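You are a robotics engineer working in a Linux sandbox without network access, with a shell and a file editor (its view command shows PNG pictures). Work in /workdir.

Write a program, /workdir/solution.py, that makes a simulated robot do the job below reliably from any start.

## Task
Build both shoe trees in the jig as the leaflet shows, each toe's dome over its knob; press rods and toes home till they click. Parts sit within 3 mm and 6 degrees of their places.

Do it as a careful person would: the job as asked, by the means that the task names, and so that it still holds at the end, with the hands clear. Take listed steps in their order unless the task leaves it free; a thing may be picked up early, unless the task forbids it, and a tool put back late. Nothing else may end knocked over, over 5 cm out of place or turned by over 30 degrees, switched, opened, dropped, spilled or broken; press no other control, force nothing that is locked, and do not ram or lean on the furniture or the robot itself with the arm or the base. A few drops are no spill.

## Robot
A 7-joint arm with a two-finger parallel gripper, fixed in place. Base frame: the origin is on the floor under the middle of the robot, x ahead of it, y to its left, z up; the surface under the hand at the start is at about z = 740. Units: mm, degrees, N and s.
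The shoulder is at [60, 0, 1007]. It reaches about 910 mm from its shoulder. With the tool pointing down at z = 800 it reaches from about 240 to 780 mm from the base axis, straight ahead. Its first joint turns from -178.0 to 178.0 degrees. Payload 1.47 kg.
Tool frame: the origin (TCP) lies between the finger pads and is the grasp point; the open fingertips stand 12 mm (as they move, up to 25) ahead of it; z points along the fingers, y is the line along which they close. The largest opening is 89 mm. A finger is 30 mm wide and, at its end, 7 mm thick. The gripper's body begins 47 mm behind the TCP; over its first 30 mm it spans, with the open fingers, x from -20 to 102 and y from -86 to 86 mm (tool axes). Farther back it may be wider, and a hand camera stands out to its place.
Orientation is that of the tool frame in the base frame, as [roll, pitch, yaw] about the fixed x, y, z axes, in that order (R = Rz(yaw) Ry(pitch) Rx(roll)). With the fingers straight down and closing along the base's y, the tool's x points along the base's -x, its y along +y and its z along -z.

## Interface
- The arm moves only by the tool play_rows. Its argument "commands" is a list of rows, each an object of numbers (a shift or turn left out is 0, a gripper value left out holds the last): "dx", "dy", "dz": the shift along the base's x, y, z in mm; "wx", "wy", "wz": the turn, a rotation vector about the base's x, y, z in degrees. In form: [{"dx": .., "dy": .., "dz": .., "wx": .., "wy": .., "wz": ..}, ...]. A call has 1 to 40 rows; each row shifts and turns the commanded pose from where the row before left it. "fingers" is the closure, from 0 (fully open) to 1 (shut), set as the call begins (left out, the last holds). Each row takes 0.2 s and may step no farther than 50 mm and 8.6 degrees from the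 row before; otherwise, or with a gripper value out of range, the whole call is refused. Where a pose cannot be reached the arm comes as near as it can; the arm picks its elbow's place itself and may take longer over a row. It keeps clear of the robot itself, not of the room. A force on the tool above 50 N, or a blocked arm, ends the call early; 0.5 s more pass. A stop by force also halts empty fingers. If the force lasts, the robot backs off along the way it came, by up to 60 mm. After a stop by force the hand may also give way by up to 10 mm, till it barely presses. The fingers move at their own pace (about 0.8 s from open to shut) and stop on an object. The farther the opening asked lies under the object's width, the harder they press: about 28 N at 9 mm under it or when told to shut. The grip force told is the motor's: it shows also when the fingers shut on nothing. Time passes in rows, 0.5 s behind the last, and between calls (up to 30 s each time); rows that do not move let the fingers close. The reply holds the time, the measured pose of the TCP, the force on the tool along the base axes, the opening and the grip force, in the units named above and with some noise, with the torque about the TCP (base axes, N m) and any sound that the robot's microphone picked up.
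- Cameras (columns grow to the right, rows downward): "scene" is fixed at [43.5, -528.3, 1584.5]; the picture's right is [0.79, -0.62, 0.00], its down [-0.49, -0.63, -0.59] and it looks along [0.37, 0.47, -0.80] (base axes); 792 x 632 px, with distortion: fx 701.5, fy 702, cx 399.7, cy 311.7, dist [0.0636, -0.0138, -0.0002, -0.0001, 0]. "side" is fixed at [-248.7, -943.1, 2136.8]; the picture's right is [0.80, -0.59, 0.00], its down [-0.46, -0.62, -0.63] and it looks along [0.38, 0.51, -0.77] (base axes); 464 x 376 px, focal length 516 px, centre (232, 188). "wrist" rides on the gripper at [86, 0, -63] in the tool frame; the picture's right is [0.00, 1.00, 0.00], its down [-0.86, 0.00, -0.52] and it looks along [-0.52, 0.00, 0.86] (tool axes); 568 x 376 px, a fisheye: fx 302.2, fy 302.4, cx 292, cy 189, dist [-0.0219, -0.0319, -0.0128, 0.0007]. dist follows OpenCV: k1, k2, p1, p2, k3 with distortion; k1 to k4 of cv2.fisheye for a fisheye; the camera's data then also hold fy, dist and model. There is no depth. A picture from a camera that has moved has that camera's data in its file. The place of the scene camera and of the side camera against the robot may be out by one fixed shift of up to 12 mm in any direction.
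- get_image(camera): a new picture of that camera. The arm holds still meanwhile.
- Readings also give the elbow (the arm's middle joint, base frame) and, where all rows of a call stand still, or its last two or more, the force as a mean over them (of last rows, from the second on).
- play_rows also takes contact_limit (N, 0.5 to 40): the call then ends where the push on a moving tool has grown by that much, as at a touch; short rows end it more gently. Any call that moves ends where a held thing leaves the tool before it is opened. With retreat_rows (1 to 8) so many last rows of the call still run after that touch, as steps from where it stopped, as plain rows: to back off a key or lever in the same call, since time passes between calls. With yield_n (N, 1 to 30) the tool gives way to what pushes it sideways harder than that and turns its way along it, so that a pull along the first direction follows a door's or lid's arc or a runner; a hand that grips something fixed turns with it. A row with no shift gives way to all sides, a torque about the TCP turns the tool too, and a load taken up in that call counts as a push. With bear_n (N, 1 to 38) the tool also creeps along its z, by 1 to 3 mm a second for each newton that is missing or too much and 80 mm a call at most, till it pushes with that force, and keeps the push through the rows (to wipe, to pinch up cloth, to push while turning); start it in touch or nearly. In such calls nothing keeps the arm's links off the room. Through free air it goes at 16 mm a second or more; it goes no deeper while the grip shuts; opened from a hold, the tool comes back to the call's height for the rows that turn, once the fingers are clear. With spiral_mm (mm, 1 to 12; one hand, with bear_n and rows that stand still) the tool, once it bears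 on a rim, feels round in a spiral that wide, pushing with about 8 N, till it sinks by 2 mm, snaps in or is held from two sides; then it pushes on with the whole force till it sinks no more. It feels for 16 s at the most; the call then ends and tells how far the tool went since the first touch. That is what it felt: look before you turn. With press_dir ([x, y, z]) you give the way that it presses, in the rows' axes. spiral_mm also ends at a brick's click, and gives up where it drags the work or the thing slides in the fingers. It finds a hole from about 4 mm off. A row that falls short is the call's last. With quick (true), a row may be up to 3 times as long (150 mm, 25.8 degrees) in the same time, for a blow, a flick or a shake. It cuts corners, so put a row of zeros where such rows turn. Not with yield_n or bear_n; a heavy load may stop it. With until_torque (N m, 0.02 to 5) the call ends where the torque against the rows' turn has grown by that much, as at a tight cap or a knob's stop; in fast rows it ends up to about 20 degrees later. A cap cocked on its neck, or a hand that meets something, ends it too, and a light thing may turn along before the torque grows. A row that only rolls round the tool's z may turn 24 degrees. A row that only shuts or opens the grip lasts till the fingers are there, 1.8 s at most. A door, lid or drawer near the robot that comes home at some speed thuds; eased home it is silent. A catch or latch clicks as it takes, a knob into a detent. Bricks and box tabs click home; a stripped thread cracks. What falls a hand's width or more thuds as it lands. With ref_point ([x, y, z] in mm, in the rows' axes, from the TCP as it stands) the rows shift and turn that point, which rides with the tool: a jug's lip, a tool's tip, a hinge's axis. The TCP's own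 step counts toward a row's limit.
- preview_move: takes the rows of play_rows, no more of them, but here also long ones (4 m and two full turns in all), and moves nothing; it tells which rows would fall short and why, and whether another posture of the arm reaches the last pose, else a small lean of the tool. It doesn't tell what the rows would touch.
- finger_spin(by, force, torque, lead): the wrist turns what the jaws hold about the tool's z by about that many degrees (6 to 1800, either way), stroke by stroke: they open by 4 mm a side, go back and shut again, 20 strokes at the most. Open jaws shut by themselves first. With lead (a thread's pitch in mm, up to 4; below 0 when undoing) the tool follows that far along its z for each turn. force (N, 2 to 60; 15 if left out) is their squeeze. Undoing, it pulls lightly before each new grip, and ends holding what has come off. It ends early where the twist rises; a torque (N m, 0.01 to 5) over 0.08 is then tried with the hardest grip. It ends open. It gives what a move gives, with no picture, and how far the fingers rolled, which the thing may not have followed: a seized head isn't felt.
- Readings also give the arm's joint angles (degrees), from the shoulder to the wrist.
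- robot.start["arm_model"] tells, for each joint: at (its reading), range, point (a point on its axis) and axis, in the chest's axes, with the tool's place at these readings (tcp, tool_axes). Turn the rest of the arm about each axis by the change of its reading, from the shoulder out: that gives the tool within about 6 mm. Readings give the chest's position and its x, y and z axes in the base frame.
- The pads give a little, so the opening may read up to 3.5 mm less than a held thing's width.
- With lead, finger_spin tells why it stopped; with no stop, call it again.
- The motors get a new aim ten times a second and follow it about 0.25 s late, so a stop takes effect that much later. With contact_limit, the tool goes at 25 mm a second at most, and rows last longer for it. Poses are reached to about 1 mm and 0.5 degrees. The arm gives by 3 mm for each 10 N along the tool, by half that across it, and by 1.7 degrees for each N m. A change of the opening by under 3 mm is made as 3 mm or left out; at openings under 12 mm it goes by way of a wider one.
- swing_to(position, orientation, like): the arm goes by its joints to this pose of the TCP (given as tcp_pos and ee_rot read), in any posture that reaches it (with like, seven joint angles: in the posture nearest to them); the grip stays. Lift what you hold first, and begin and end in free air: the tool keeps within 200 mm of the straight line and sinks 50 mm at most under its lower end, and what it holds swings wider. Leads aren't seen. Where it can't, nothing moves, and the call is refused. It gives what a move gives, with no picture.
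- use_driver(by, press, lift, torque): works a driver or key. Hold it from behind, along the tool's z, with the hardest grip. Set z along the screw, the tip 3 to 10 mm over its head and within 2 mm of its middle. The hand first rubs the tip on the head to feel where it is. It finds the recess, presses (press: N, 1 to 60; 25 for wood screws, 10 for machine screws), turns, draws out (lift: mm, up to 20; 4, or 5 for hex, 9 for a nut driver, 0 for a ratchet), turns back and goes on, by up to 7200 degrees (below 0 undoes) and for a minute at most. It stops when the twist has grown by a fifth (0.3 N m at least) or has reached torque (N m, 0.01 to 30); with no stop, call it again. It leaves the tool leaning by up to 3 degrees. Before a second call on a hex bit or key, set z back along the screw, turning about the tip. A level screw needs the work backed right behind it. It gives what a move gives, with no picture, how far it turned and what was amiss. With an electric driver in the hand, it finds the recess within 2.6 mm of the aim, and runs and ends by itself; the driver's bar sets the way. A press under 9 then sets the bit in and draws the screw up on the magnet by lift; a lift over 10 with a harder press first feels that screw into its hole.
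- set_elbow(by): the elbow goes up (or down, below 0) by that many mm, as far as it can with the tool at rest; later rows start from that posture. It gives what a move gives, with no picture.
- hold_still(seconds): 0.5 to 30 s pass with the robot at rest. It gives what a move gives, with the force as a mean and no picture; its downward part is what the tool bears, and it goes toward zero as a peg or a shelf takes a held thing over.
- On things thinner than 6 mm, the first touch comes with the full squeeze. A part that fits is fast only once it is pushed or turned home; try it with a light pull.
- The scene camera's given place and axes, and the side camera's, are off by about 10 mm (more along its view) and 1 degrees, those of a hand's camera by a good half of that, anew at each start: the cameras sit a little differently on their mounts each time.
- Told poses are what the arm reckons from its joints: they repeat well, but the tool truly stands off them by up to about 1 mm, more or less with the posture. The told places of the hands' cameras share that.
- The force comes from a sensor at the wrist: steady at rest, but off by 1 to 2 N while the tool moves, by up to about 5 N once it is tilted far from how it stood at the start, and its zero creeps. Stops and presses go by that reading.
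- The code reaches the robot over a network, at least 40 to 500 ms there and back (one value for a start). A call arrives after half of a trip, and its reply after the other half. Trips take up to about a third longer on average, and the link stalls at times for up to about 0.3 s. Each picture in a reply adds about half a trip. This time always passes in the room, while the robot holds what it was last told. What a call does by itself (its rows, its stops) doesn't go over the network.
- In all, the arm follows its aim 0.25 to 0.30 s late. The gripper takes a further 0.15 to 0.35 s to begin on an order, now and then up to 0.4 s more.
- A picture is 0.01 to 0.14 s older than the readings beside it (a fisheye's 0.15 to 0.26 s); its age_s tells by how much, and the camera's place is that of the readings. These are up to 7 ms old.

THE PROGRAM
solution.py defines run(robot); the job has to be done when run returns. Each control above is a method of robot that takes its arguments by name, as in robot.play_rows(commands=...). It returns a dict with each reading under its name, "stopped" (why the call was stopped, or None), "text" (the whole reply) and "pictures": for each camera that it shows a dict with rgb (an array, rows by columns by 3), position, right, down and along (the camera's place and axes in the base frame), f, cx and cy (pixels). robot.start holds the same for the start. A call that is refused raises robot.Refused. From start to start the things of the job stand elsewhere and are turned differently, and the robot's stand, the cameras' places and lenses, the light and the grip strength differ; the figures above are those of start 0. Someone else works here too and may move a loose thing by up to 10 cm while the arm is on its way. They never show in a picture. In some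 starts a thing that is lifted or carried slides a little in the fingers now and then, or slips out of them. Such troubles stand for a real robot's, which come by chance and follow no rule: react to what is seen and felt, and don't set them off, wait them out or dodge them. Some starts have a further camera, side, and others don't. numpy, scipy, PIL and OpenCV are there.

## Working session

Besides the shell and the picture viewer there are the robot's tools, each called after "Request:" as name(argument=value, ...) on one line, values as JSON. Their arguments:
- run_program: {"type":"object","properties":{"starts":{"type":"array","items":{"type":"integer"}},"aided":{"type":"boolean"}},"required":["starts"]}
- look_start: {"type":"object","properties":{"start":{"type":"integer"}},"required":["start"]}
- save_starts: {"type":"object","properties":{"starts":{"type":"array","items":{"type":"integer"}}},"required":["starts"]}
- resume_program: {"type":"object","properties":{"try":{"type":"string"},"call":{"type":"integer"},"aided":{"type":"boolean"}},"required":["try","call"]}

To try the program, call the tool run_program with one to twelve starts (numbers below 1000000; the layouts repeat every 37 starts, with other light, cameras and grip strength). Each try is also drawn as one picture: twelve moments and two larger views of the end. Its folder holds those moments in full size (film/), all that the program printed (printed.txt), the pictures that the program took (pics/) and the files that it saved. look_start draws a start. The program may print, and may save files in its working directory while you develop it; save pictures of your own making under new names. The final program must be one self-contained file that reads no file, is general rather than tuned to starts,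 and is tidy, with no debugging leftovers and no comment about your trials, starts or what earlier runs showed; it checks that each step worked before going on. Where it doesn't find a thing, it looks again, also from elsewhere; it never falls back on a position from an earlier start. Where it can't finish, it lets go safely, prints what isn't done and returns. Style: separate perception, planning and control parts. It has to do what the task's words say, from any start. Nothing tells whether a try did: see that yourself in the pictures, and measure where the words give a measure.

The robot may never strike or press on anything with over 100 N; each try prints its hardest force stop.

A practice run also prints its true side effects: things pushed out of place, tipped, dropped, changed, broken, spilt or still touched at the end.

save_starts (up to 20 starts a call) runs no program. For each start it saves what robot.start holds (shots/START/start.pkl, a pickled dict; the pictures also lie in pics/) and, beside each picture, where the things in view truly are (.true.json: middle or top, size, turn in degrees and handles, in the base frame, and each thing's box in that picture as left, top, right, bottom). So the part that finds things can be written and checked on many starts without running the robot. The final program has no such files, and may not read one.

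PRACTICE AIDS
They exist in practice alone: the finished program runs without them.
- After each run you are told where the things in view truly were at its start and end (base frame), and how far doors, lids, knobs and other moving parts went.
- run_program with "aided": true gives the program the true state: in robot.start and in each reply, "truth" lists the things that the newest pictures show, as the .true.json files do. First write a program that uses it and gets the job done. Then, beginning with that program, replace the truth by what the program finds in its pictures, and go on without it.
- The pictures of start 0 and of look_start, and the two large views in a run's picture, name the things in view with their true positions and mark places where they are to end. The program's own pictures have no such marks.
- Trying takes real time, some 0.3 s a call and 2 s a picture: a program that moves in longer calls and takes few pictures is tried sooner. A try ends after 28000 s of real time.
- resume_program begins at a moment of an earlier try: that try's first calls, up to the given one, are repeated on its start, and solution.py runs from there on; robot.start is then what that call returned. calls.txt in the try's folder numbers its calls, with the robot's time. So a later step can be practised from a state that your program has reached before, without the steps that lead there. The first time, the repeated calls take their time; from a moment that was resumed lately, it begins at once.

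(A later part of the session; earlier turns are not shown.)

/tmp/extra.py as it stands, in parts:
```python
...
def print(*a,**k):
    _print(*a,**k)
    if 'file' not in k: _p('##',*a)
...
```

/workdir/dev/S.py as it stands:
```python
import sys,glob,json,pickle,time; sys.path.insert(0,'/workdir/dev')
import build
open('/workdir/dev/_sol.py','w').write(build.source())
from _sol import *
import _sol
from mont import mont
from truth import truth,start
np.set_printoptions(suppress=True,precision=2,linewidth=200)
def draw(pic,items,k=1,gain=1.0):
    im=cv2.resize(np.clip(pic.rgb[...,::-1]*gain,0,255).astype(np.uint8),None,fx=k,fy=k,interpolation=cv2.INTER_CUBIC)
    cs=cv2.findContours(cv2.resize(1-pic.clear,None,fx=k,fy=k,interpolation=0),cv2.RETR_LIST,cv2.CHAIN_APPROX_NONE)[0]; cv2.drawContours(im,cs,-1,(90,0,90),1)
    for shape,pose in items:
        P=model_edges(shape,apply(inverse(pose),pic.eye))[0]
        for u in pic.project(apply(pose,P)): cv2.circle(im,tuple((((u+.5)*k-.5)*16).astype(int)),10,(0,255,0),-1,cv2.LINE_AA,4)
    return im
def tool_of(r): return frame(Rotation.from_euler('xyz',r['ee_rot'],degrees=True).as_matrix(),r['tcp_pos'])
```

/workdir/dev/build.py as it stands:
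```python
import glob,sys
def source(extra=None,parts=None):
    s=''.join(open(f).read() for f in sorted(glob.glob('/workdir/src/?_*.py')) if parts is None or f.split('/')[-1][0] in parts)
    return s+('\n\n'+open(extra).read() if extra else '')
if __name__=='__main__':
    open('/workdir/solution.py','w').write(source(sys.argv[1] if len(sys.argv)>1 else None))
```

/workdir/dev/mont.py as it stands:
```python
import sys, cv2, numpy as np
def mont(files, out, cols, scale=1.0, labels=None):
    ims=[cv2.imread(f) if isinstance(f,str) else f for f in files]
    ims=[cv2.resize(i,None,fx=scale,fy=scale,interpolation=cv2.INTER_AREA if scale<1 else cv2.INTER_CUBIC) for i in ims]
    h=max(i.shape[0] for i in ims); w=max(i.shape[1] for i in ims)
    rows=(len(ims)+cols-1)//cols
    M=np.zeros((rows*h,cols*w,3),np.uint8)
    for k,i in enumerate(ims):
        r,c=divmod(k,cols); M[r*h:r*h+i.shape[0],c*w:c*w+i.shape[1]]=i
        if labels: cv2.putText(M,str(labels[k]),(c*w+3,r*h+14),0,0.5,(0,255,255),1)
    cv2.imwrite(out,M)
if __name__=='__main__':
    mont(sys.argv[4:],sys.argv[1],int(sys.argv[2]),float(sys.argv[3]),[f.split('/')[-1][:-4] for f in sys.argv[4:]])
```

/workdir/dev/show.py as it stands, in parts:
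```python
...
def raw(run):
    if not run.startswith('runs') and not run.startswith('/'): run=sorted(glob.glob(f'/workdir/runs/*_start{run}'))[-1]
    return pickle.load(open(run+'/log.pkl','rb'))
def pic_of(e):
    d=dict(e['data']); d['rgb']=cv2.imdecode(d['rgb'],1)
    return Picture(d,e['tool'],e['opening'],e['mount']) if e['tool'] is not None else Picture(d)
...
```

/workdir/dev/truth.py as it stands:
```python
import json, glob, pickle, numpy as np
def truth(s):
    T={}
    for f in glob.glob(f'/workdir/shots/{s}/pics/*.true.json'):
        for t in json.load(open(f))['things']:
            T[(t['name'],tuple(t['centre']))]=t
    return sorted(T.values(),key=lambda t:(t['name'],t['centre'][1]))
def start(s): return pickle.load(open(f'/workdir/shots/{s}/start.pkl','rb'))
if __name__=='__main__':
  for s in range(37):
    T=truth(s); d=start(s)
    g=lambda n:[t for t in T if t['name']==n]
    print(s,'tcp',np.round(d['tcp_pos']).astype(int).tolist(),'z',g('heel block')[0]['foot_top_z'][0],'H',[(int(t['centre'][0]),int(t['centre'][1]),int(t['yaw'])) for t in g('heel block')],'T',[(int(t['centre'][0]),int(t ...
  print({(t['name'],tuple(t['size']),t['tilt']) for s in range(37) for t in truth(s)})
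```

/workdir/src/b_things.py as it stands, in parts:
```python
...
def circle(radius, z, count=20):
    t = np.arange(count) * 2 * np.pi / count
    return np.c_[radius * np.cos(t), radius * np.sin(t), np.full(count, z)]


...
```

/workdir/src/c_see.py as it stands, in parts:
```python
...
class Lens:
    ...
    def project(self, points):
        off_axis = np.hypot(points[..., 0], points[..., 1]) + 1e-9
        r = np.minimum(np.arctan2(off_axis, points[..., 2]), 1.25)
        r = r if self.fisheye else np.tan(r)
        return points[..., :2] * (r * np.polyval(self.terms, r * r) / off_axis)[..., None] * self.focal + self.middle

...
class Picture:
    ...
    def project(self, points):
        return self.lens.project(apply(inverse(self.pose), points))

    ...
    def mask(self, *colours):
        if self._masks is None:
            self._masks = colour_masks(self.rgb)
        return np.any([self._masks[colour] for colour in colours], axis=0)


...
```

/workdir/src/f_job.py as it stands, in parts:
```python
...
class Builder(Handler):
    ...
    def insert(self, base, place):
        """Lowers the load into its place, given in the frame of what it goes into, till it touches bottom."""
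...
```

Request:
run_program(starts=[211,212,213,214,215,216,217,218,219,220], aided=false)

```text
start 211: the program ran to its end; ended at 993 s after 475 calls; force stops 0; side effects: none; picture: runs/035_start211/film.png
truly, at the start (base frame, mm): heel block middle [361.0, 670.0, 775.0], turned 5.0 degrees; coil spring middle [509.0, 252.0, 790.0], turned 171.0 degrees; spring ferrule middle [354.0, 354.0, 746.0], turned 59.0 degrees; coil spring middle [548.0, 246.0, 790.0], turned 171.0 degrees; spring ferrule middle [531.0, 479.0, 746.0], turned -101.0 degrees; heel block middle [141.0, 602.0, 775.0], turned -100.0 degrees; coil spring middle [588.0, 240.0, 790.0], turned 171.0 degrees; spring ferrule middle [388.0, 280.0, 746.0], turned 73.0 degrees; coil spring middle [627.0, 233.0, 790.0], turned 171.0 degrees; spring ferrule middle [737.0, 187.0, 746.0], turned 113.0 degrees; brass rod middle [517.0, 300.0, 799.0], turned 171.0 degrees; brass rod middle [556.0, 293.0, 799.0], turned 171.0 degrees; toe block middle [454.0, 601.0, 755.0], turned 136.0 degrees; brass rod middle [596.0, 287.0, 799.0], turned 171.0 degrees; brass rod middle [635.0, 281.0, 799.0], turned 171.0 degrees; toe block middle [225.0, 755.0, 755.0], turned -153.0 degrees
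truly, at the end (base frame, mm): heel block middle [329.0, 507.0, 791.0], turned -46.0 degrees; coil spring middle [326.0, 523.0, 848.0], turned -151.0 degrees; spring ferrule middle [345.0, 503.0, 877.0], turned 138.0 degrees; coil spring middle [346.0, 504.0, 848.0], turned -169.0 degrees; heel block middle [435.0, 401.0, 791.0], turned -46.0 degrees; coil spring middle [432.0, 418.0, 848.0], turned 164.0 degrees; coil spring middle [452.0, 398.0, 848.0], turned -167.0 degrees; brass rod middle [452.0, 397.0, 855.0], turned 150.0 degrees; brass rod middle [432.0, 417.0, 855.0], turned -1.0 degrees; toe block middle [334.0, 512.0, 946.0], turned -46.0 degrees; brass rod middle [345.0, 503.0, 855.0], turned -30.0 degrees; brass rod middle [326.0, 523.0, 855.0], turned 30.0 degrees; toe block middle [440.0, 405.0, 946.0], turned -46.0 degrees; shoe tree jig middle [389.0, 460.0, 765.0], turned -45.0 degrees
Both shoe trees are built.

start 212: the program ran to its end; ended at 1189 s after 586 calls; force stops 0; side effects: none; picture: runs/035_start212/film.png
truly, at the start (base frame, mm): heel block middle [336.0, 280.0, 775.0], turned 173.0 degrees; coil spring middle [635.0, -56.0, 790.0], turned 72.0 degrees; spring ferrule middle [430.0, -185.0, 746.0], turned -178.0 degrees; coil spring middle [623.0, -94.0, 790.0], turned 72.0 degrees; spring ferrule middle [589.0, 77.0, 746.0], turned -6.0 degrees; heel block middle [366.0, 137.0, 775.0], turned 160.0 degrees; coil spring middle [610.0, -132.0, 790.0], turned 72.0 degrees; spring ferrule middle [398.0, -231.0, 746.0], turned 109.0 degrees; coil spring middle [598.0, -170.0, 790.0], turned 72.0 degrees; spring ferrule middle [502.0, -207.0, 746.0], turned 43.0 degrees; brass rod middle [681.0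, -71.0, 799.0], turned 72.0 degrees; brass rod middle [668.0, -109.0, 799.0], turned 72.0 degrees; toe block middle [311.0, 426.0, 755.0], turned -95.0 degrees; brass rod middle [656.0, -147.0, 799.0], turned 72.0 degrees; brass rod middle [644.0, -185.0, 799.0], turned 72.0 degrees; toe block middle [533.0, 337.0, 755.0], turned 177.0 degrees
truly, at the end (base frame, mm): heel block middle [491.0, -24.0, 791.0], turned -90.0 degrees; coil spring middle [500.0, 111.0, 848.0], turned -74.0 degrees; spring ferrule middle [501.0, -10.0, 877.0], turned 167.0 degrees; coil spring middle [501.0, 140.0, 848.0], turned -92.0 degrees; spring ferrule middle [500.0, -38.0, 877.0], turned 93.0 degrees; heel block middle [491.0, 126.0, 791.0], turned -92.0 degrees; coil spring middle [501.0, -10.0, 848.0], turned -85.0 degrees; spring ferrule middle [501.0, 140.0, 877.0], turned 156.0 degrees; coil spring middle [500.0, -38.0, 848.0], turned -64.0 degrees; brass rod middle [500.0, 112.0, 855.0], turned -46.0 degrees; brass rod middle [501.0, -38.0, 855.0], turned 134.0 degrees; toe block middle [498.0, -24.0, 946.0], turned -91.0 degrees; brass rod middle [501.0, -10.0, 855.0], turned -74.0 degrees; brass rod middle [500.0, 140.0, 855.0], turned 103.0 degrees; toe block middle [498.0, 126.0, 946.0], turned -92.0 degrees; shoe tree jig middle [500.0, 50.0, 765.0], turned -90.0 degrees
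Trouble with a heel: it was not between the fingers.
Trouble with a ferrule: it slipped in the fingers.
Trouble with a toe: it slipped in the fingers.
Trouble with a toe: it slipped in the fingers.
Both shoe trees are built.

start 213: the program ran to its end; ended at 820 s after 446 calls; force stops 0; side effects: none; picture: runs/035_start213/film.png
truly, at the start (base frame, mm): heel block middle [494.0, 33.0, 775.0], turned -84.0 degrees; coil spring middle [411.0, -390.0, 790.0], turned 104.0 degrees; spring ferrule middle [297.0, -225.0, 746.0], turned -170.0 degrees; coil spring middle [420.0, -429.0, 790.0], turned 104.0 degrees; spring ferrule middle [338.0, -93.0, 746.0], turned -145.0 degrees; heel block middle [609.0, 75.0, 775.0], turned -174.0 degrees; coil spring middle [429.0, -468.0, 790.0], turned 104.0 degrees; spring ferrule middle [623.0, -268.0, 746.0], turned -163.0 degrees; coil spring middle [439.0, -507.0, 790.0], turned 104.0 degrees; spring ferrule middle [305.0, -481.0, 746.0], turned 35.0 degrees; brass rod middle [457.0, -379.0, 799.0], turned 104.0 degrees; brass rod middle [467.0, -418.0, 799.0], turned 104.0 degrees; toe block middle [331.0, 134.0, 755.0], turned 95.0 degrees; brass rod middle [476.0, -457.0, 799.0], turned 104.0 degrees; brass rod middle [486.0, -496.0, 799.0], turned 104.0 degrees; toe block middle [512.0, 196.0, 755.0], turned -37.0 degrees
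truly, at the end (base frame, mm): heel block middle [440.0, -75.0, 791.0], turned -89.0 degrees; coil spring middle [450.0, -211.0, 848.0], turned 136.0 degrees; spring ferrule middle [450.0, -89.0, 877.0], turned 55.0 degrees; coil spring middle [449.0, -61.0, 848.0], turned -30.0 degrees; spring ferrule middle [449.0, -60.0, 877.0], turned 128.0 degrees; heel block middle [441.0, -224.0, 791.0], turned -90.0 degrees; coil spring middle [450.0, -89.0, 848.0], turned -91.0 degrees; spring ferrule middle [450.0, -239.0, 877.0], turned 168.0 degrees; coil spring middle [450.0, -238.0, 848.0], turned 90.0 degrees; brass rod middle [451.0, -210.0, 855.0], turned 135.0 degrees; brass rod middle [450.0, -89.0, 855.0], turned -75.0 degrees; toe block middle [447.0, -75.0, 946.0], turned -88.0 degrees; brass rod middle [451.0, -238.0, 855.0], turned 150.0 degrees; brass rod middle [449.0, -61.0, 855.0], turned -179.0 degrees; toe block middle [448.0, -224.0, 946.0], turned -90.0 degrees; shoe tree jig middle [450.0, -150.0, 765.0], turned -90.0 degrees
Both shoe trees are built.

start 214: the program ran to its end; ended at 889 s after 484 calls; force stops 0; side effects: none; picture: runs/035_start214/film.png
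truly, at the start (base frame, mm): heel block middle [149.0, 459.0, 775.0], turned -158.0 degrees; coil spring middle [658.0, 238.0, 790.0], turned 147.0 degrees; spring ferrule middle [309.0, 239.0, 746.0], turned -95.0 degrees; coil spring middle [692.0, 217.0, 790.0], turned 147.0 degrees; spring ferrule middle [550.0, 429.0, 746.0], turned -149.0 degrees; heel block middle [356.0, 577.0, 775.0], turned 78.0 degrees; coil spring middle [725.0, 195.0, 790.0], turned 147.0 degrees; spring ferrule middle [579.0, 354.0, 746.0], turned 144.0 degrees; coil spring middle [759.0, 174.0, 790.0], turned 147.0 degrees; spring ferrule middle [493.0, 114.0, 746.0], turned -152.0 degrees; brass rod middle [684.0, 279.0, 799.0], turned 147.0 degrees; brass rod middle [718.0, 257.0, 799.0], turned 147.0 degrees; toe block middle [41.0, 542.0, 755.0], turned 15.0 degrees; brass rod middle [751.0, 236.0, 799.0], turned 147.0 degrees; brass rod middle [785.0, 214.0, 799.0], turned 147.0 degrees; toe block middle [193.0, 609.0, 755.0], turned -104.0 degrees
truly, at the end (base frame, mm): heel block middle [364.0, 400.0, 791.0], turned -48.0 degrees; coil spring middle [487.0, 292.0, 848.0], turned 129.0 degrees; spring ferrule middle [362.0, 417.0, 877.0], turned -45.0 degrees; coil spring middle [468.0, 311.0, 848.0], turned -16.0 degrees; heel block middle [471.0, 294.0, 791.0], turned -44.0 degrees; coil spring middle [380.0, 396.0, 848.0], turned -51.0 degrees; coil spring middle [362.0, 417.0, 848.0], turned 9.0 degrees; spring ferrule middle [487.0, 291.0, 877.0], turned -93.0 degrees; brass rod middle [487.0, 291.0, 855.0], turned 16.0 degrees; brass rod middle [467.0, 311.0, 855.0], turned 136.0 degrees; toe block middle [476.0, 299.0, 946.0], turned -44.0 degrees; brass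 rod middle [380.0, 396.0, 855.0], turned 177.0 degrees; brass rod middle [361.0, 417.0, 855.0], turned 113.0 degrees; toe block middle [369.0, 405.0, 946.0], turned -51.0 degrees; shoe tree jig middle [424.0, 354.0, 765.0], turned -45.0 degrees
Trouble with a heel: it was not between the fingers.
Both shoe trees are built.

start 215: the program ran to its end; ended at 1009 s after 496 calls; force stops 0; side effects: none; picture: runs/035_start215/film.png
truly, at the start (base frame, mm): heel block middle [723.0, 67.0, 775.0], turned -69.0 degrees; coil spring middle [568.0, -237.0, 790.0], turned 122.0 degrees; spring ferrule middle [716.0, -4.0, 746.0], turned 64.0 degrees; coil spring middle [589.0, -271.0, 790.0], turned 122.0 degrees; spring ferrule middle [470.0, -137.0, 746.0], turned -166.0 degrees; heel block middle [471.0, 236.0, 775.0], turned -122.0 degrees; coil spring middle [610.0, -305.0, 790.0], turned 122.0 degrees; spring ferrule middle [432.0, 111.0, 746.0], turned -17.0 degrees; coil spring middle [631.0, -339.0, 790.0], turned 122.0 degrees; spring ferrule middle [642.0, -153.0, 746.0], turned -95.0 degrees; brass rod middle [609.0, -212.0, 799.0], turned 122.0 degrees; brass rod middle [630.0, -246.0, 799.0], turned 122.0 degrees; toe block middle [689.0, 513.0, 755.0], turned -112.0 degrees; brass rod middle [651.0, -280.0, 799.0], turned 122.0 degrees; brass rod middle [672.0, -314.0, 799.0], turned 122.0 degrees; toe block middle [685.0, 373.0, 755.0], turned 139.0 degrees
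truly, at the end (base frame, mm): heel block middle [591.0, 126.0, 791.0], turned -90.0 degrees; coil spring middle [600.0, 141.0, 848.0], turned -34.0 degrees; coil spring middle [601.0, 112.0, 848.0], turned -68.0 degrees; spring ferrule middle [601.0, -11.0, 877.0], turned 170.0 degrees; heel block middle [591.0, -24.0, 791.0], turned -90.0 degrees; coil spring middle [600.0, -39.0, 848.0], turned 104.0 degrees; spring ferrule middle [601.0, 140.0, 877.0], turned 163.0 degrees; coil spring middle [600.0, -11.0, 848.0], turned -2.0 degrees; brass rod middle [600.0, 140.0, 855.0], turned 15.0 degrees; toe block middle [598.0, 126.0, 946.0], turned -89.0 degrees; toe block middle [598.0, -24.0, 946.0], turned -93.0 degrees; shoe tree jig middle [600.0, 50.0, 765.0], turned -90.0 degrees
Trouble with a rod: it slipped in the fingers.
Trouble with a toe: it is not where it was.
Both shoe trees are built.

start 216: the program ran to its end; ended at 800 s after 401 calls; force stops 0; side effects: none; picture: runs/035_start216/film.png
truly, at the start (base frame, mm): heel block middle [274.0, -175.0, 775.0], turned 65.0 degrees; coil spring middle [416.0, -403.0, 790.0], turned 98.0 degrees; spring ferrule middle [551.0, -177.0, 746.0], turned 53.0 degrees; coil spring middle [422.0, -443.0, 790.0], turned 98.0 degrees; spring ferrule middle [572.0, -446.0, 746.0], turned 167.0 degrees; heel block middle [326.0, -57.0, 775.0], turned -115.0 degrees; coil spring middle [428.0, -483.0, 790.0], turned 98.0 degrees; spring ferrule middle [617.0, -167.0, 746.0], turned 7.0 degrees; coil spring middle [433.0, -522.0, 790.0], turned 98.0 degrees; spring ferrule middle [292.0, -509.0, 746.0], turned -85.0 degrees; brass rod middle [464.0, -397.0, 799.0], turned 98.0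 degrees; brass rod middle [470.0, -436.0, 799.0], turned 98.0 degrees; toe block middle [476.0, 102.0, 755.0], turned 39.0 degrees; brass rod middle [475.0, -476.0, 799.0], turned 98.0 degrees; brass rod middle [481.0, -516.0, 799.0], turned 98.0 degrees; toe block middle [531.0, 347.0, 755.0], turned 99.0 degrees
truly, at the end (base frame, mm): heel block middle [441.0, -75.0, 791.0], turned -88.0 degrees; coil spring middle [450.0, -60.0, 848.0], turned -127.0 degrees; coil spring middle [451.0, -238.0, 848.0], turned -77.0 degrees; heel block middle [441.0, -224.0, 791.0], turned -90.0 degrees; coil spring middle [451.0, -89.0, 848.0], turned 152.0 degrees; coil spring middle [451.0, -210.0, 848.0], turned 105.0 degrees; brass rod middle [450.0, -61.0, 855.0], turned -16.0 degrees; brass rod middle [450.0, -238.0, 855.0], turned 74.0 degrees; toe block middle [448.0, -224.0, 946.0], turned -91.0 degrees; brass rod middle [450.0, -210.0, 855.0], turned 136.0 degrees; brass rod middle [451.0, -89.0, 855.0], turned 137.0 degrees; toe block middle [448.0, -75.0, 946.0], turned -88.0 degrees; shoe tree jig middle [450.0, -150.0, 765.0], turned -90.0 degrees
Both shoe trees are built.

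start 217: the program ran to its end; ended at 768 s after 409 calls; force stops 0; side effects: none; picture: runs/035_start217/film.png
truly, at the start (base frame, mm): heel block middle [344.0, 264.0, 775.0], turned -96.0 degrees; coil spring middle [486.0, -163.0, 790.0], turned 99.0 degrees; spring ferrule middle [287.0, -174.0, 746.0], turned 156.0 degrees; coil spring middle [492.0, -202.0, 790.0], turned 99.0 degrees; spring ferrule middle [346.0, 75.0, 746.0], turned -2.0 degrees; heel block middle [523.0, 452.0, 775.0], turned -112.0 degrees; coil spring middle [499.0, -242.0, 790.0], turned 99.0 degrees; spring ferrule middle [290.0, 105.0, 746.0], turned -36.0 degrees; coil spring middle [505.0, -281.0, 790.0], turned 99.0 degrees; spring ferrule middle [296.0, -122.0, 746.0], turned -98.0 degrees; brass rod middle [533.0, -155.0, 799.0], turned 99.0 degrees; brass rod middle [540.0, -195.0, 799.0], turned 99.0 degrees; toe block middle [608.0, 26.0, 755.0], turned -95.0 degrees; brass rod middle [546.0, -234.0, 799.0], turned 99.0 degrees; brass rod middle [552.0, -274.0, 799.0], turned 99.0 degrees; toe block middle [588.0, 198.0, 755.0], turned 149.0 degrees
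truly, at the end (base frame, mm): heel block middle [441.0, -25.0, 791.0], turned -89.0 degrees; coil spring middle [451.0, -10.0, 848.0], turned 134.0 degrees; spring ferrule middle [451.0, -11.0, 877.0], turned 68.0 degrees; coil spring middle [450.0, 139.0, 848.0], turned -41.0 degrees; spring ferrule middle [451.0, -38.0, 877.0], turned 87.0 degrees; heel block middle [441.0, 124.0, 791.0], turned -87.0 degrees; coil spring middle [451.0, 111.0, 848.0], turned 117.0 degrees; spring ferrule middle [290.0, 105.0, 746.0], turned -36.0 degrees; coil spring middle [451.0, -39.0, 848.0], turned 149.0 degrees; spring ferrule middle [296.0, -122.0, 746.0], turned -98.0 degrees; brass rod middle [451.0, 111.0, 855.0], turned 3.0 degrees; brass rod middle [450.0, -10.0, 855.0], turned -44.0 degrees; toe block middle [608.0, 26.0, 755.0], turned -95.0 degrees; brass rod middle [451.0, -38.0, 855.0], turned 106.0 degrees; brass rod middle [449.0, 139.0, 855.0], turned -29.0 degrees; toe block middle [588.0, 198.0, 755.0], turned 149.0 degrees
Stopped, as no more ferrules are to be found. Not done: the ferrules, toes.

start 218: the program ran to its end; ended at 1253 s after 621 calls; force stops 0; side effects: none; picture: runs/035_start218/film.png
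truly, at the start (base frame, mm): heel block middle [383.0, 216.0, 775.0], turned -5.0 degrees; coil spring middle [534.0, 193.0, 790.0], turned 137.0 degrees; spring ferrule middle [515.0, 6.0, 746.0], turned -144.0 degrees; coil spring middle [563.0, 165.0, 790.0], turned 137.0 degrees; spring ferrule middle [443.0, 178.0, 746.0], turned 85.0 degrees; heel block middle [258.0, 487.0, 775.0], turned 25.0 degrees; coil spring middle [592.0, 138.0, 790.0], turned 137.0 degrees; spring ferrule middle [547.0, 77.0, 746.0], turned 97.0 degrees; coil spring middle [621.0, 110.0, 790.0], turned 137.0 degrees; spring ferrule middle [606.0, 310.0, 746.0], turned -20.0 degrees; brass rod middle [567.0, 228.0, 799.0], turned 137.0 degrees; brass rod middle [596.0, 200.0, 799.0], turned 137.0 degrees; toe block middle [91.0, 519.0, 755.0], turned -112.0 degrees; brass rod middle [625.0, 173.0, 799.0], turned 137.0 degrees; brass rod middle [654.0, 145.0, 799.0], turned 137.0 degrees; toe block middle [269.0, 687.0, 755.0], turned 1.0 degrees
truly, at the end (base frame, mm): heel block middle [365.0, 400.0, 791.0], turned -43.0 degrees; coil spring middle [361.0, 416.0, 848.0], turned -14.0 degrees; spring ferrule middle [361.0, 417.0, 877.0], turned 144.0 degrees; coil spring middle [469.0, 310.0, 848.0], turned 178.0 degrees; heel block middle [471.0, 293.0, 791.0], turned -44.0 degrees; coil spring middle [381.0, 397.0, 848.0], turned 32.0 degrees; spring ferrule middle [468.0, 310.0, 877.0], turned 158.0 degrees; coil spring middle [489.0, 290.0, 848.0], turned -1.0 degrees; brass rod middle [488.0, 290.0, 855.0], turned 15.0 degrees; brass rod middle [468.0, 310.0, 855.0], turned 0.0 degrees; toe block middle [369.0, 405.0, 946.0], turned -41.0 degrees; brass rod middle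 [381.0, 397.0, 855.0], turned -13.0 degrees; brass rod middle [361.0, 417.0, 855.0], turned 17.0 degrees; toe block middle [476.0, 298.0, 946.0], turned -44.0 degrees; shoe tree jig middle [424.0, 354.0, 765.0], turned -45.0 degrees; rod holder middle [594.0, 169.0, 760.0], turned -43.0 degrees
Trouble with a ferrule: it was not between the fingers.
Trouble with a ferrule: it slipped in the fingers.
Trouble with a toe: it slipped in the fingers.
Trouble with a toe: it slipped in the fingers.
Both shoe trees are built.

start 219: the program ran to its end; ended at 908 s after 462 calls; force stops 0; side effects: none; picture: runs/035_start219/film.png
truly, at the start (base frame, mm): heel block middle [684.0, 28.0, 775.0], turned 160.0 degrees; coil spring middle [564.0, -230.0, 790.0], turned 92.0 degrees; spring ferrule middle [361.0, -256.0, 746.0], turned 159.0 degrees; coil spring middle [566.0, -270.0, 790.0], turned 92.0 degrees; spring ferrule middle [442.0, -247.0, 746.0], turned 64.0 degrees; heel block middle [502.0, 413.0, 775.0], turned -60.0 degrees; coil spring middle [567.0, -309.0, 790.0], turned 92.0 degrees; spring ferrule middle [386.0, -96.0, 746.0], turned -120.0 degrees; coil spring middle [568.0, -349.0, 790.0], turned 92.0 degrees; spring ferrule middle [717.0, -204.0, 746.0], turned 94.0 degrees; brass rod middle [612.0, -228.0, 799.0], turned 92.0 degrees; brass rod middle [614.0, -268.0, 799.0], turned 92.0 degrees; toe block middle [384.0, 1.0, 755.0], turned -57.0 degrees; brass rod middle [615.0, -308.0, 799.0], turned 92.0 degrees; brass rod middle [616.0, -348.0, 799.0], turned 92.0 degrees; toe block middle [718.0, 178.0, 755.0], turned 149.0 degrees
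truly, at the end (base frame, mm): heel block middle [540.0, 26.0, 791.0], turned -91.0 degrees; coil spring middle [550.0, 11.0, 848.0], turned 163.0 degrees; spring ferrule middle [550.0, 11.0, 877.0], turned 16.0 degrees; coil spring middle [550.0, -139.0, 848.0], turned 106.0 degrees; spring ferrule middle [550.0, -139.0, 877.0], turned 140.0 degrees; heel block middle [540.0, -125.0, 791.0], turned -88.0 degrees; coil spring middle [550.0, -110.0, 848.0], turned -78.0 degrees; spring ferrule middle [550.0, 40.0, 877.0], turned 50.0 degrees; coil spring middle [550.0, 39.0, 848.0], turned 166.0 degrees; spring ferrule middle [550.0, -111.0, 877.0], turned -69.0 degrees; brass rod middle [549.0, 12.0, 855.0], turned -91.0 degrees; brass rod middle [550.0, -139.0, 855.0], turned -60.0 degrees; toe block middle [547.0, 26.0, 946.0], turned -94.0 degrees; brass rod middle [549.0, -111.0, 855.0], turned 136.0 degrees; brass rod middle [550.0, 40.0, 855.0], turned -32.0 degrees; toe block middle [547.0, -125.0, 946.0], turned -88.0 degrees
Both shoe trees are built.

start 220: the program ran to its end; ended at 1001 s after 443 calls; force stops 0; side effects: none; picture: runs/035_start220/film.png
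truly, at the start (base frame, mm): heel block middle [221.0, 431.0, 775.0], turned 21.0 degrees; coil spring middle [591.0, 197.0, 790.0], turned 140.0 degrees; spring ferrule middle [653.0, 284.0, 746.0], turned 37.0 degrees; coil spring middle [622.0, 171.0, 790.0], turned 140.0 degrees; spring ferrule middle [508.0, 129.0, 746.0], turned -61.0 degrees; heel block middle [266.0, 299.0, 775.0], turned 84.0 degrees; coil spring middle [652.0, 145.0, 790.0], turned 140.0 degrees; spring ferrule middle [418.0, 93.0, 746.0], turned 104.0 degrees; coil spring middle [683.0, 119.0, 790.0], turned 140.0 degrees; spring ferrule middle [419.0, 205.0, 746.0], turned 146.0 degrees; brass rod middle [623.0, 233.0, 799.0], turned 140.0 degrees; brass rod middle [653.0, 208.0, 799.0], turned 140.0 degrees; toe block middle [339.0, 537.0, 755.0], turned -155.0 degrees; brass rod middle [684.0, 182.0, 799.0], turned 140.0 degrees; brass rod middle [714.0, 156.0, 799.0], turned 140.0 degrees; toe block middle [211.0, 662.0, 755.0], turned -42.0 degrees
truly, at the end (base frame, mm): heel block middle [506.0, 259.0, 791.0], turned -43.0 degrees; coil spring middle [523.0, 256.0, 848.0], turned -178.0 degrees; spring ferrule middle [523.0, 257.0, 877.0], turned 128.0 degrees; coil spring middle [503.0, 275.0, 848.0], turned -14.0 degrees; spring ferrule middle [503.0, 276.0, 877.0], turned -30.0 degrees; heel block middle [400.0, 365.0, 791.0], turned -45.0 degrees; coil spring middle [397.0, 382.0, 848.0], turned -174.0 degrees; spring ferrule middle [397.0, 381.0, 877.0], turned 150.0 degrees; coil spring middle [418.0, 362.0, 848.0], turned 133.0 degrees; spring ferrule middle [418.0, 362.0, 877.0], turned 141.0 degrees; brass rod middle [503.0, 275.0, 855.0], turned 2.0 degrees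; brass rod middle [523.0, 256.0, 855.0], turned 1.0 degrees; toe block middle [405.0, 370.0, 946.0], turned -44.0 degrees; brass rod middle [417.0, 362.0, 855.0], turned 166.0 degrees; brass rod middle [397.0, 382.0, 855.0], turned -164.0 degrees; toe block middle [511.0, 264.0, 946.0], turned -43.0 degrees
Trouble with a ferrule: it did not stay between the fingers.
Both shoe trees are built.
```

View /workdir/runs/035_start217/film.png

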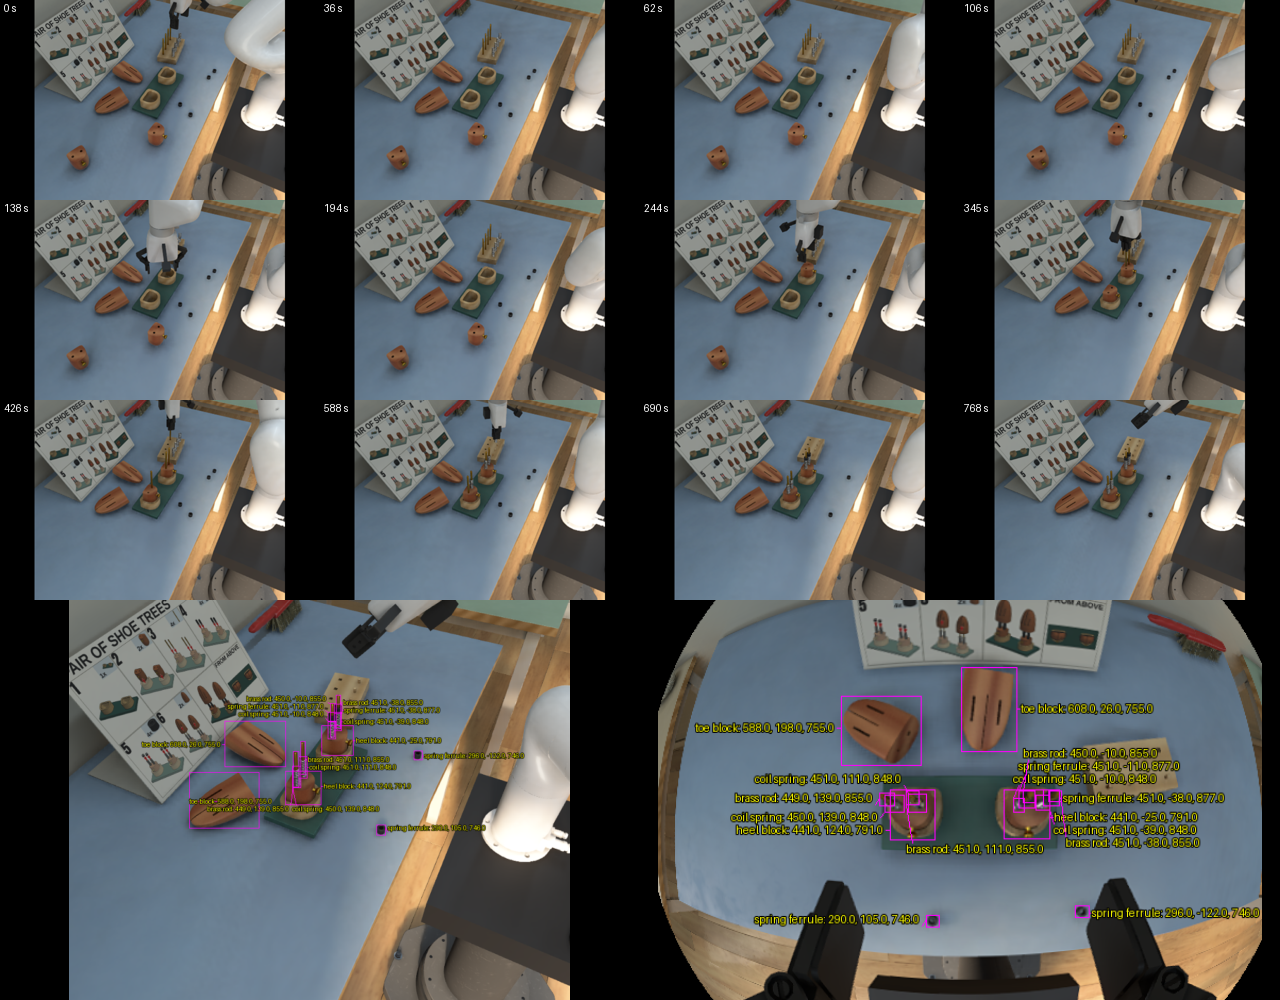

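```bash
cd /workdir && ls runs/035_start217 runs/035_start217/pics | head -40; cat dev/show.py; python3 dev/build.py dev/log.py
```

```text
runs/035_start217:
calls.txt
film
film.png
pics
printed.txt
solution.py

runs/035_start217/pics:
000_scene.json
000_scene.png
000_side.json
000_side.png
000_wrist.json
000_wrist.png
005_wrist.json
005_wrist.png
009_wrist.json
009_wrist.png
012_wrist.json
012_wrist.png
015_wrist.json
015_wrist.png
019_wrist.json
019_wrist.png
024_wrist.json
024_wrist.png
027_wrist.json
027_wrist.png
030_wrist.json
030_wrist.png
033_wrist.json
033_wrist.png
037_wrist.json
037_wrist.png
042_wrist.json
042_wrist.png
045_wrist.json
045_wrist.png
048_wrist.json
import sys; sys.path.insert(0,'/workdir/dev')
from S import *
SH={s.name:s for s in (HEEL,TOE,ROD,SPRING,FERRULE,JIG,RACK,LEAFLET,PEDESTAL)}
def raw(run):
    if not run.startswith('runs') and not run.startswith('/'): run=sorted(glob.glob(f'/workdir/runs/*_start{run}'))[-1]
    return pickle.load(open(run+'/log.pkl','rb'))
def pic_of(e):
    d=dict(e['data']); d['rgb']=cv2.imdecode(d['rgb'],1)
    return Picture(d,e['tool'],e['opening'],e['mount']) if e['tool'] is not None else Picture(d)
def things_of(e): return [Thing(SH[n],p,w) for n,p,w in e['things']]
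def drawn(e,over=True):
    p=pic_of(e); items=[(t.shape,t.pose) for t in things_of(e)[1:] if p.has_view_of(t.centre) and t.shape not in (JIG,LEAFLET)]
    if e['load']: items.append((SH[e['load'][0]],e['tool']@e['load'][1]))
    return draw(p,items if over else [])
if __name__=='__main__':
    L=raw(sys.argv[1]); idx=eval(sys.argv[2]) if len(sys.argv)>2 else range(len(L)); cols=int(sys.argv[3]) if len(sys.argv)>3 else 4
    crop=int(sys.argv[4]) if len(sys.argv)>4 else 90
    mont([drawn(L[i],len(sys.argv)<6)[:,crop:568-crop] for i in idx],'/workdir/out/m1.png',cols,labels=[f"{i} {L[i]['tag']}" for i in idx])
```

Request:
run_program(starts=[217,214], aided=true)

```text
start 217: the program ran to its end; ended at 755 s after 408 calls; force stops 0; side effects: none; picture: runs/036_start217/film.png
truly, at the start (base frame, mm): heel block middle [344.0, 264.0, 775.0], turned -96.0 degrees; coil spring middle [486.0, -163.0, 790.0], turned 99.0 degrees; spring ferrule middle [287.0, -174.0, 746.0], turned 156.0 degrees; coil spring middle [492.0, -202.0, 790.0], turned 99.0 degrees; spring ferrule middle [346.0, 75.0, 746.0], turned -2.0 degrees; heel block middle [523.0, 452.0, 775.0], turned -112.0 degrees; coil spring middle [499.0, -242.0, 790.0], turned 99.0 degrees; spring ferrule middle [290.0, 105.0, 746.0], turned -36.0 degrees; coil spring middle [505.0, -281.0, 790.0], turned 99.0 degrees; spring ferrule middle [296.0, -122.0, 746.0], turned -98.0 degrees; brass rod middle [533.0, -155.0, 799.0], turned 99.0 degrees; brass rod middle [540.0, -195.0, 799.0], turned 99.0 degrees; toe block middle [608.0, 26.0, 755.0], turned -95.0 degrees; brass rod middle [546.0, -234.0, 799.0], turned 99.0 degrees; brass rod middle [552.0, -274.0, 799.0],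 turned 99.0 degrees; toe block middle [588.0, 198.0, 755.0], turned 149.0 degrees
truly, at the end (base frame, mm): heel block middle [441.0, -25.0, 791.0], turned -89.0 degrees; coil spring middle [449.0, -10.0, 848.0], turned -74.0 degrees; spring ferrule middle [450.0, -10.0, 877.0], turned 128.0 degrees; coil spring middle [451.0, 140.0, 848.0], turned 152.0 degrees; spring ferrule middle [451.0, -38.0, 877.0], turned -61.0 degrees; heel block middle [441.0, 126.0, 791.0], turned -90.0 degrees; coil spring middle [450.0, 111.0, 848.0], turned 103.0 degrees; spring ferrule middle [290.0, 105.0, 746.0], turned -36.0 degrees; coil spring middle [450.0, -39.0, 848.0], turned 120.0 degrees; spring ferrule middle [296.0, -122.0, 746.0], turned -98.0 degrees; brass rod middle [450.0, 140.0, 855.0], turned 135.0 degrees; brass rod middle [450.0, -11.0, 855.0], turned -43.0 degrees; toe block middle [608.0, 26.0, 755.0], turned -95.0 degrees; brass rod middle [450.0, -39.0, 855.0], turned -179.0 degrees; brass rod middle [450.0, 112.0, 855.0], turned 149.0 degrees; toe block middle [588.0, 198.0, 755.0], turned 149.0 degrees
Stopped, as no more ferrules are to be found. Not done: the ferrules, toes.

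start 214: the program ran to its end; ended at 864 s after 468 calls; force stops 0; side effects: none; picture: runs/036_start214/film.png
truly, at the start (base frame, mm): heel block middle [149.0, 459.0, 775.0], turned -158.0 degrees; coil spring middle [658.0, 238.0, 790.0], turned 147.0 degrees; spring ferrule middle [309.0, 239.0, 746.0], turned -95.0 degrees; coil spring middle [692.0, 217.0, 790.0], turned 147.0 degrees; spring ferrule middle [550.0, 429.0, 746.0], turned -149.0 degrees; heel block middle [356.0, 577.0, 775.0], turned 78.0 degrees; coil spring middle [725.0, 195.0, 790.0], turned 147.0 degrees; spring ferrule middle [579.0, 354.0, 746.0], turned 144.0 degrees; coil spring middle [759.0, 174.0, 790.0], turned 147.0 degrees; spring ferrule middle [493.0, 114.0, 746.0], turned -152.0 degrees; brass rod middle [684.0, 279.0, 799.0], turned 147.0 degrees; brass rod middle [718.0, 257.0, 799.0], turned 147.0 degrees; toe block middle [41.0, 542.0, 755.0], turned 15.0 degrees; brass rod middle [751.0, 236.0, 799.0], turned 147.0 degrees; brass rod middle [785.0, 214.0, 799.0], turned 147.0 degrees; toe block middle [193.0, 609.0, 755.0], turned -104.0 degrees
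truly, at the end (base frame, mm): heel block middle [365.0, 400.0, 791.0], turned -45.0 degrees; coil spring middle [488.0, 291.0, 848.0], turned 133.0 degrees; spring ferrule middle [362.0, 417.0, 877.0], turned 145.0 degrees; coil spring middle [469.0, 310.0, 848.0], turned 148.0 degrees; heel block middle [471.0, 294.0, 791.0], turned -45.0 degrees; coil spring middle [382.0, 398.0, 848.0], turned -13.0 degrees; coil spring middle [363.0, 417.0, 848.0], turned -67.0 degrees; spring ferrule middle [382.0, 397.0, 877.0], turned 56.0 degrees; brass rod middle [488.0, 291.0, 855.0], turned 15.0 degrees; brass rod middle [468.0, 311.0, 855.0], turned 136.0 degrees; toe block middle [476.0, 299.0, 946.0], turned -48.0 degrees; brass rod middle [362.0, 417.0, 855.0], turned 75.0 degrees; brass rod middle [382.0, 397.0, 855.0], turned -137.0 degrees; toe block middle [370.0, 405.0, 946.0], turned -45.0 degrees; shoe tree jig middle [424.0, 354.0, 765.0], turned -45.0 degrees
Trouble with a rod: it slipped in the fingers.
Trouble with a ferrule: it was not between the fingers.
Both shoe trees are built.
```

```bash
cd /workdir && head -60 runs/036_start217/trace.txt | cut -c1-170; cat dev/S.py; cat > /tmp/m.py <<'E'
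import sys; sys.path.insert(0,'/workdir/dev')
from show import *
L=raw('runs/036_start217')
ims=[]
for i in (1,2,3):
    p=pic_of(L[i]); im=p.rgb.astype(np.uint8).copy(); ims.append(im)
    m=np.zeros_like(im); m[p.mask('table')]=(60,90,200); m[p.mask('grey')]=(160,160,160); m[p.mask('dark')]=(255,0,255)
    o=p.project(np.c_[L[20]['table'][:,0],np.full(len(L[20]['table']),740)])
    for q in o: cv2.circle(m,tuple(int(v) for v in q),2,(0,255,0),-1)
    ims.append(m)
mont(ims,'/workdir/out/m1.png',2)
print(L[20]['table'][:,0].round())
E
python3 /tmp/m.py
```

```text
24 cal [ 1.8 -1.6  0.7 -0.2  0.3  0.2] 0.96
24    explain rack [ 515.9 -221.8  753.8] [-0. -0.  1.] 0.89
24    explain heel [525.8 445.2 774.9] [ 0. -0.  1.] 0.96
24    explain toe [584.4 193.8 753.7] [ 0.1 -1.  -0.2] 0.98
24    explain heel [348.2 259.1 775. ] [0. 0. 1.] 0.95
24    explain toe [605.4  22.3 753.4] [ 0.1 -1.  -0.2] 0.93
24    explain ferrule [342.9  71.4 746. ] [ 0. -0.  1.] 0.85
24    explain ferrule [ 283.8 -177.9  746. ] [ 0. -0.  1.] 0.9
51   #9 confirm<search rack [ 0.  -0.2 -0.1 -0.   0.  -0.1 -0.1] 0.97 360
51   #9 confirm<search toe [ 0.2 -0.  -0.4 -0.2 -0.3  0.1  0. ] 0.97 481
51   #9 confirm<search heel [-0.1 -0.3 -0.   0.  -0.  -0.1 -0.3] 0.97 194
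51   #9 confirm<search heel [ 0.  -0.2 -0.   0.  -0.  -0.1 -0.2] 0.98 131
51   #9 confirm<search toe [ 0.1 -0.1  0.   0.3 -0.3 -0.   0. ] 0.93 527
51   #9 confirm<search ferrule [ 0.3  0.2 -0.  -0.   0.  -0.  -0.3] 0.79 27
51   #9 confirm<search ferrule [ 0.3  0.2 -0.  -0.   0.  -0.  -0.3] 0.79 27
51   #9 confirm<search ferrule [ 0.1 -0.4 -0.1  0.   0.   0.  -0.3] 0.97 30
51    explain ferrule [656.9  47.7 746. ] [-0. -0.  1.] 0.34
51    explain ferrule [656.9  47.7 746. ] [-0. -0.  1.] 0.34
51    explain ferrule [656.9  47.7 746. ] [-0. -0.  1.] 0.34
77   #14 confirm<search rack [ 4.1 -1.2 -0.1  0.   0.   0.1 -0.2] 0.96 248
77   #14 confirm<search toe [ 4.1 -1.1  0.2 -0.1  0.2 -0.2  0.1] 0.98 339
77   #14 confirm<search heel [ 4.1 -0.8 -0.1  0.   0.   0.5 -0.2] 0.99 145
77   #14 confirm<search heel [ 4.1 -1.  -0.2 -0.   0.   0.1 -0.2] 0.96 284
77   #14 confirm<search toe [ 4.1 -0.8  0.5  0.3 -0.  -0.1  0. ] 0.91 364
77   #14 confirm<search ferrule [ 3.9 -1.1 -0.1  0.   0.   0.  -0.2] 0.99 36
77   #14 confirm<search ferrule [ 3.7 -0.9 -0.1  0.  -0.  -0.  -0.2] 0.97 47
77    explain ferrule [ 462.6 -620.5  746. ] [-0. -0.  1.] 0.76
97    explain ferrule [ 462.6 -620.5  746. ] [-0. -0.  1.] 0.76
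97    explain ferrule [ 462.6 -620.5  746. ] [-0. -0.  1.] 0.76
119   #22 confirm<search rack [-6.6  5.1  0.1  0.   0.  -0.  -0.2] 0.92 256
119   #22 confirm<search toe [-6.4  4.6 -0.1  0.3 -0.1  0.2  0. ] 0.98 423
119   #22 confirm<search heel [-6.3  4.7 -0.   0.  -0.  -0.6 -0.3] 0.99 116
119   #22 confirm<search heel [-6.3  4.8 -0.2  0.  -0.   0.1 -0.2] 0.98 217
119   #22 confirm<search toe [-6.5  4.6 -0.1  0.2  0.1  0.  -0. ] 0.93 387
119   #22 confirm<search ferrule [-6.4  4.9 -0.1 -0.   0.  -0.  -0.3] 1.0 43
119   #22 confirm<search ferrule [-6.1  4.6 -0.1  0.   0.  -0.  -0.2] 0.96 46
131   !travel there is no clear way [409.   46.1 906.7] [ 0.5  0.  -0.9]
140 cal [-3.2 -5.2 -0.1 -0.2  0.4  0.2] 0.93
140   #27 confirm<survey rack [ 5.7  0.3  0.1  0.  -0.   0.  -0.1] 0.95 424
140   #27 confirm<survey toe [ 5.4  0.5  1.3 -0.1 -0.4  0.1  0. ] 0.99 1116
140   #27 confirm<survey heel [ 5.5  1.  -0.1  0.  -0.   0.3 -0.2] 0.98 215
140   #27 confirm<survey heel [ 4.9  1.   0.1 -0.   0.   0.1 -0.1] 0.98 345
140   #27 confirm<survey toe [ 5.5  0.4  0.4 -0.8  0.1  0.   0. ] 0.95 1091
140   #27 confirm<survey ferrule [ 5.2  0.6 -0.1  0.   0.   0.  -0.2] 1.0 46
140   #27 confirm<survey ferrule [ 5.2  0.7 -0.2  0.   0.   0.  -0.2] 0.99 160
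140    explain ferrule [651.5  54.5 746. ] [-0. -0.  1.] 0.45
163   #32 confirm<search rack [-0.1  0.5  0.1 -0.  -0.   0.  -0.2] 0.97 361
163   #32 confirm<search toe [ 0.1  0.5 -0.5  0.1  0.1 -0.1 -0. ] 0.99 481
163   #32 confirm<search heel [ 0.1 -0.  -0.1  0.   0.   0.5 -0.2] 0.98 193
163   #32 confirm<search heel [-0.  -0.3  0.1 -0.  -0.  -0.  -0.2] 0.99 132
163   #32 confirm<search toe [-0.1  0.4 -0.2  0.3  0.  -0.   0. ] 0.92 525
163   #32 confirm<search ferrule [-0.1 -0.2  0.   0.   0.  -0.  -0.3] 1.0 21
163   #32 confirm<search ferrule [ 0.2  0.2 -0.   0.   0.   0.  -0.3] 0.97 37
163    explain ferrule [597.6 139.8 748. ] [-0.  1. -0.] 0.31
163    explain ferrule [596.9 140.6 746. ] [ 0. -0.  1.] 0.36
163    explain ferrule [597.6 139.8 748. ] [-0.  1. -0.] 0.31
163    explain ferrule [596.9 140.6 746. ] [ 0. -0.  1.] 0.36
163    explain ferrule [597.6 139.8 748. ] [-0.  1. -0.] 0.31
163    explain ferrule [596.9 140.6 746. ] [ 0. -0.  1.] 0.36
188   #37 confirm<search rack [ 0.1 -0.6 -0.  -0.   0.   0.  -0.1] 0.95 237
import sys,glob,json,pickle,time; sys.path.insert(0,'/workdir/dev')
import build
open('/workdir/dev/_sol.py','w').write(build.source())
from _sol import *
import _sol
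from mont import mont
from truth import truth,start
np.set_printoptions(suppress=True,precision=2,linewidth=200)
def draw(pic,items,k=1,gain=1.0):
    im=cv2.resize(np.clip(pic.rgb[...,::-1]*gain,0,255).astype(np.uint8),None,fx=k,fy=k,interpolation=cv2.INTER_CUBIC)
    cs=cv2.findContours(cv2.resize(1-pic.clear,None,fx=k,fy=k,interpolation=0),cv2.RETR_LIST,cv2.CHAIN_APPROX_NONE)[0]; cv2.drawContours(im,cs,-1,(90,0,90),1)
    for shape,pose in items:
        P=model_edges(shape,apply(inverse(pose),pic.eye))[0]
        for u in pic.project(apply(pose,P)): cv2.circle(im,tuple((((u+.5)*k-.5)*16).astype(int)),10,(0,255,0),-1,cv2.LINE_AA,4)
    return im
def tool_of(r): return frame(Rotation.from_euler('xyz',r['ee_rot'],degrees=True).as_matrix(),r['tcp_pos'])
[[ 895.  696.]
 [ 828.  730.]
 [ 670.  732.]
 [ 633.  732.]
 [ 475.  733.]
 [ 343.  730.]
 [ 320.  727.]
 [ 283.  708.]
 [ 248.  658.]
 [ 246.  646.]
 [ 240.  576.]
 [ 240.  509.]
 [ 240. -307.]
 [ 241. -518.]
 [ 245. -587.]
 [ 248. -609.]
 [ 251. -624.]
 [ 253. -627.]
 [ 319. -644.]
 [ 646. -641.]
 [ 773. -639.]
 [ 805. -637.]
 [ 812. -637.]
 [ 843. -621.]
 [ 861. -364.]
 [ 894.  501.]]
```

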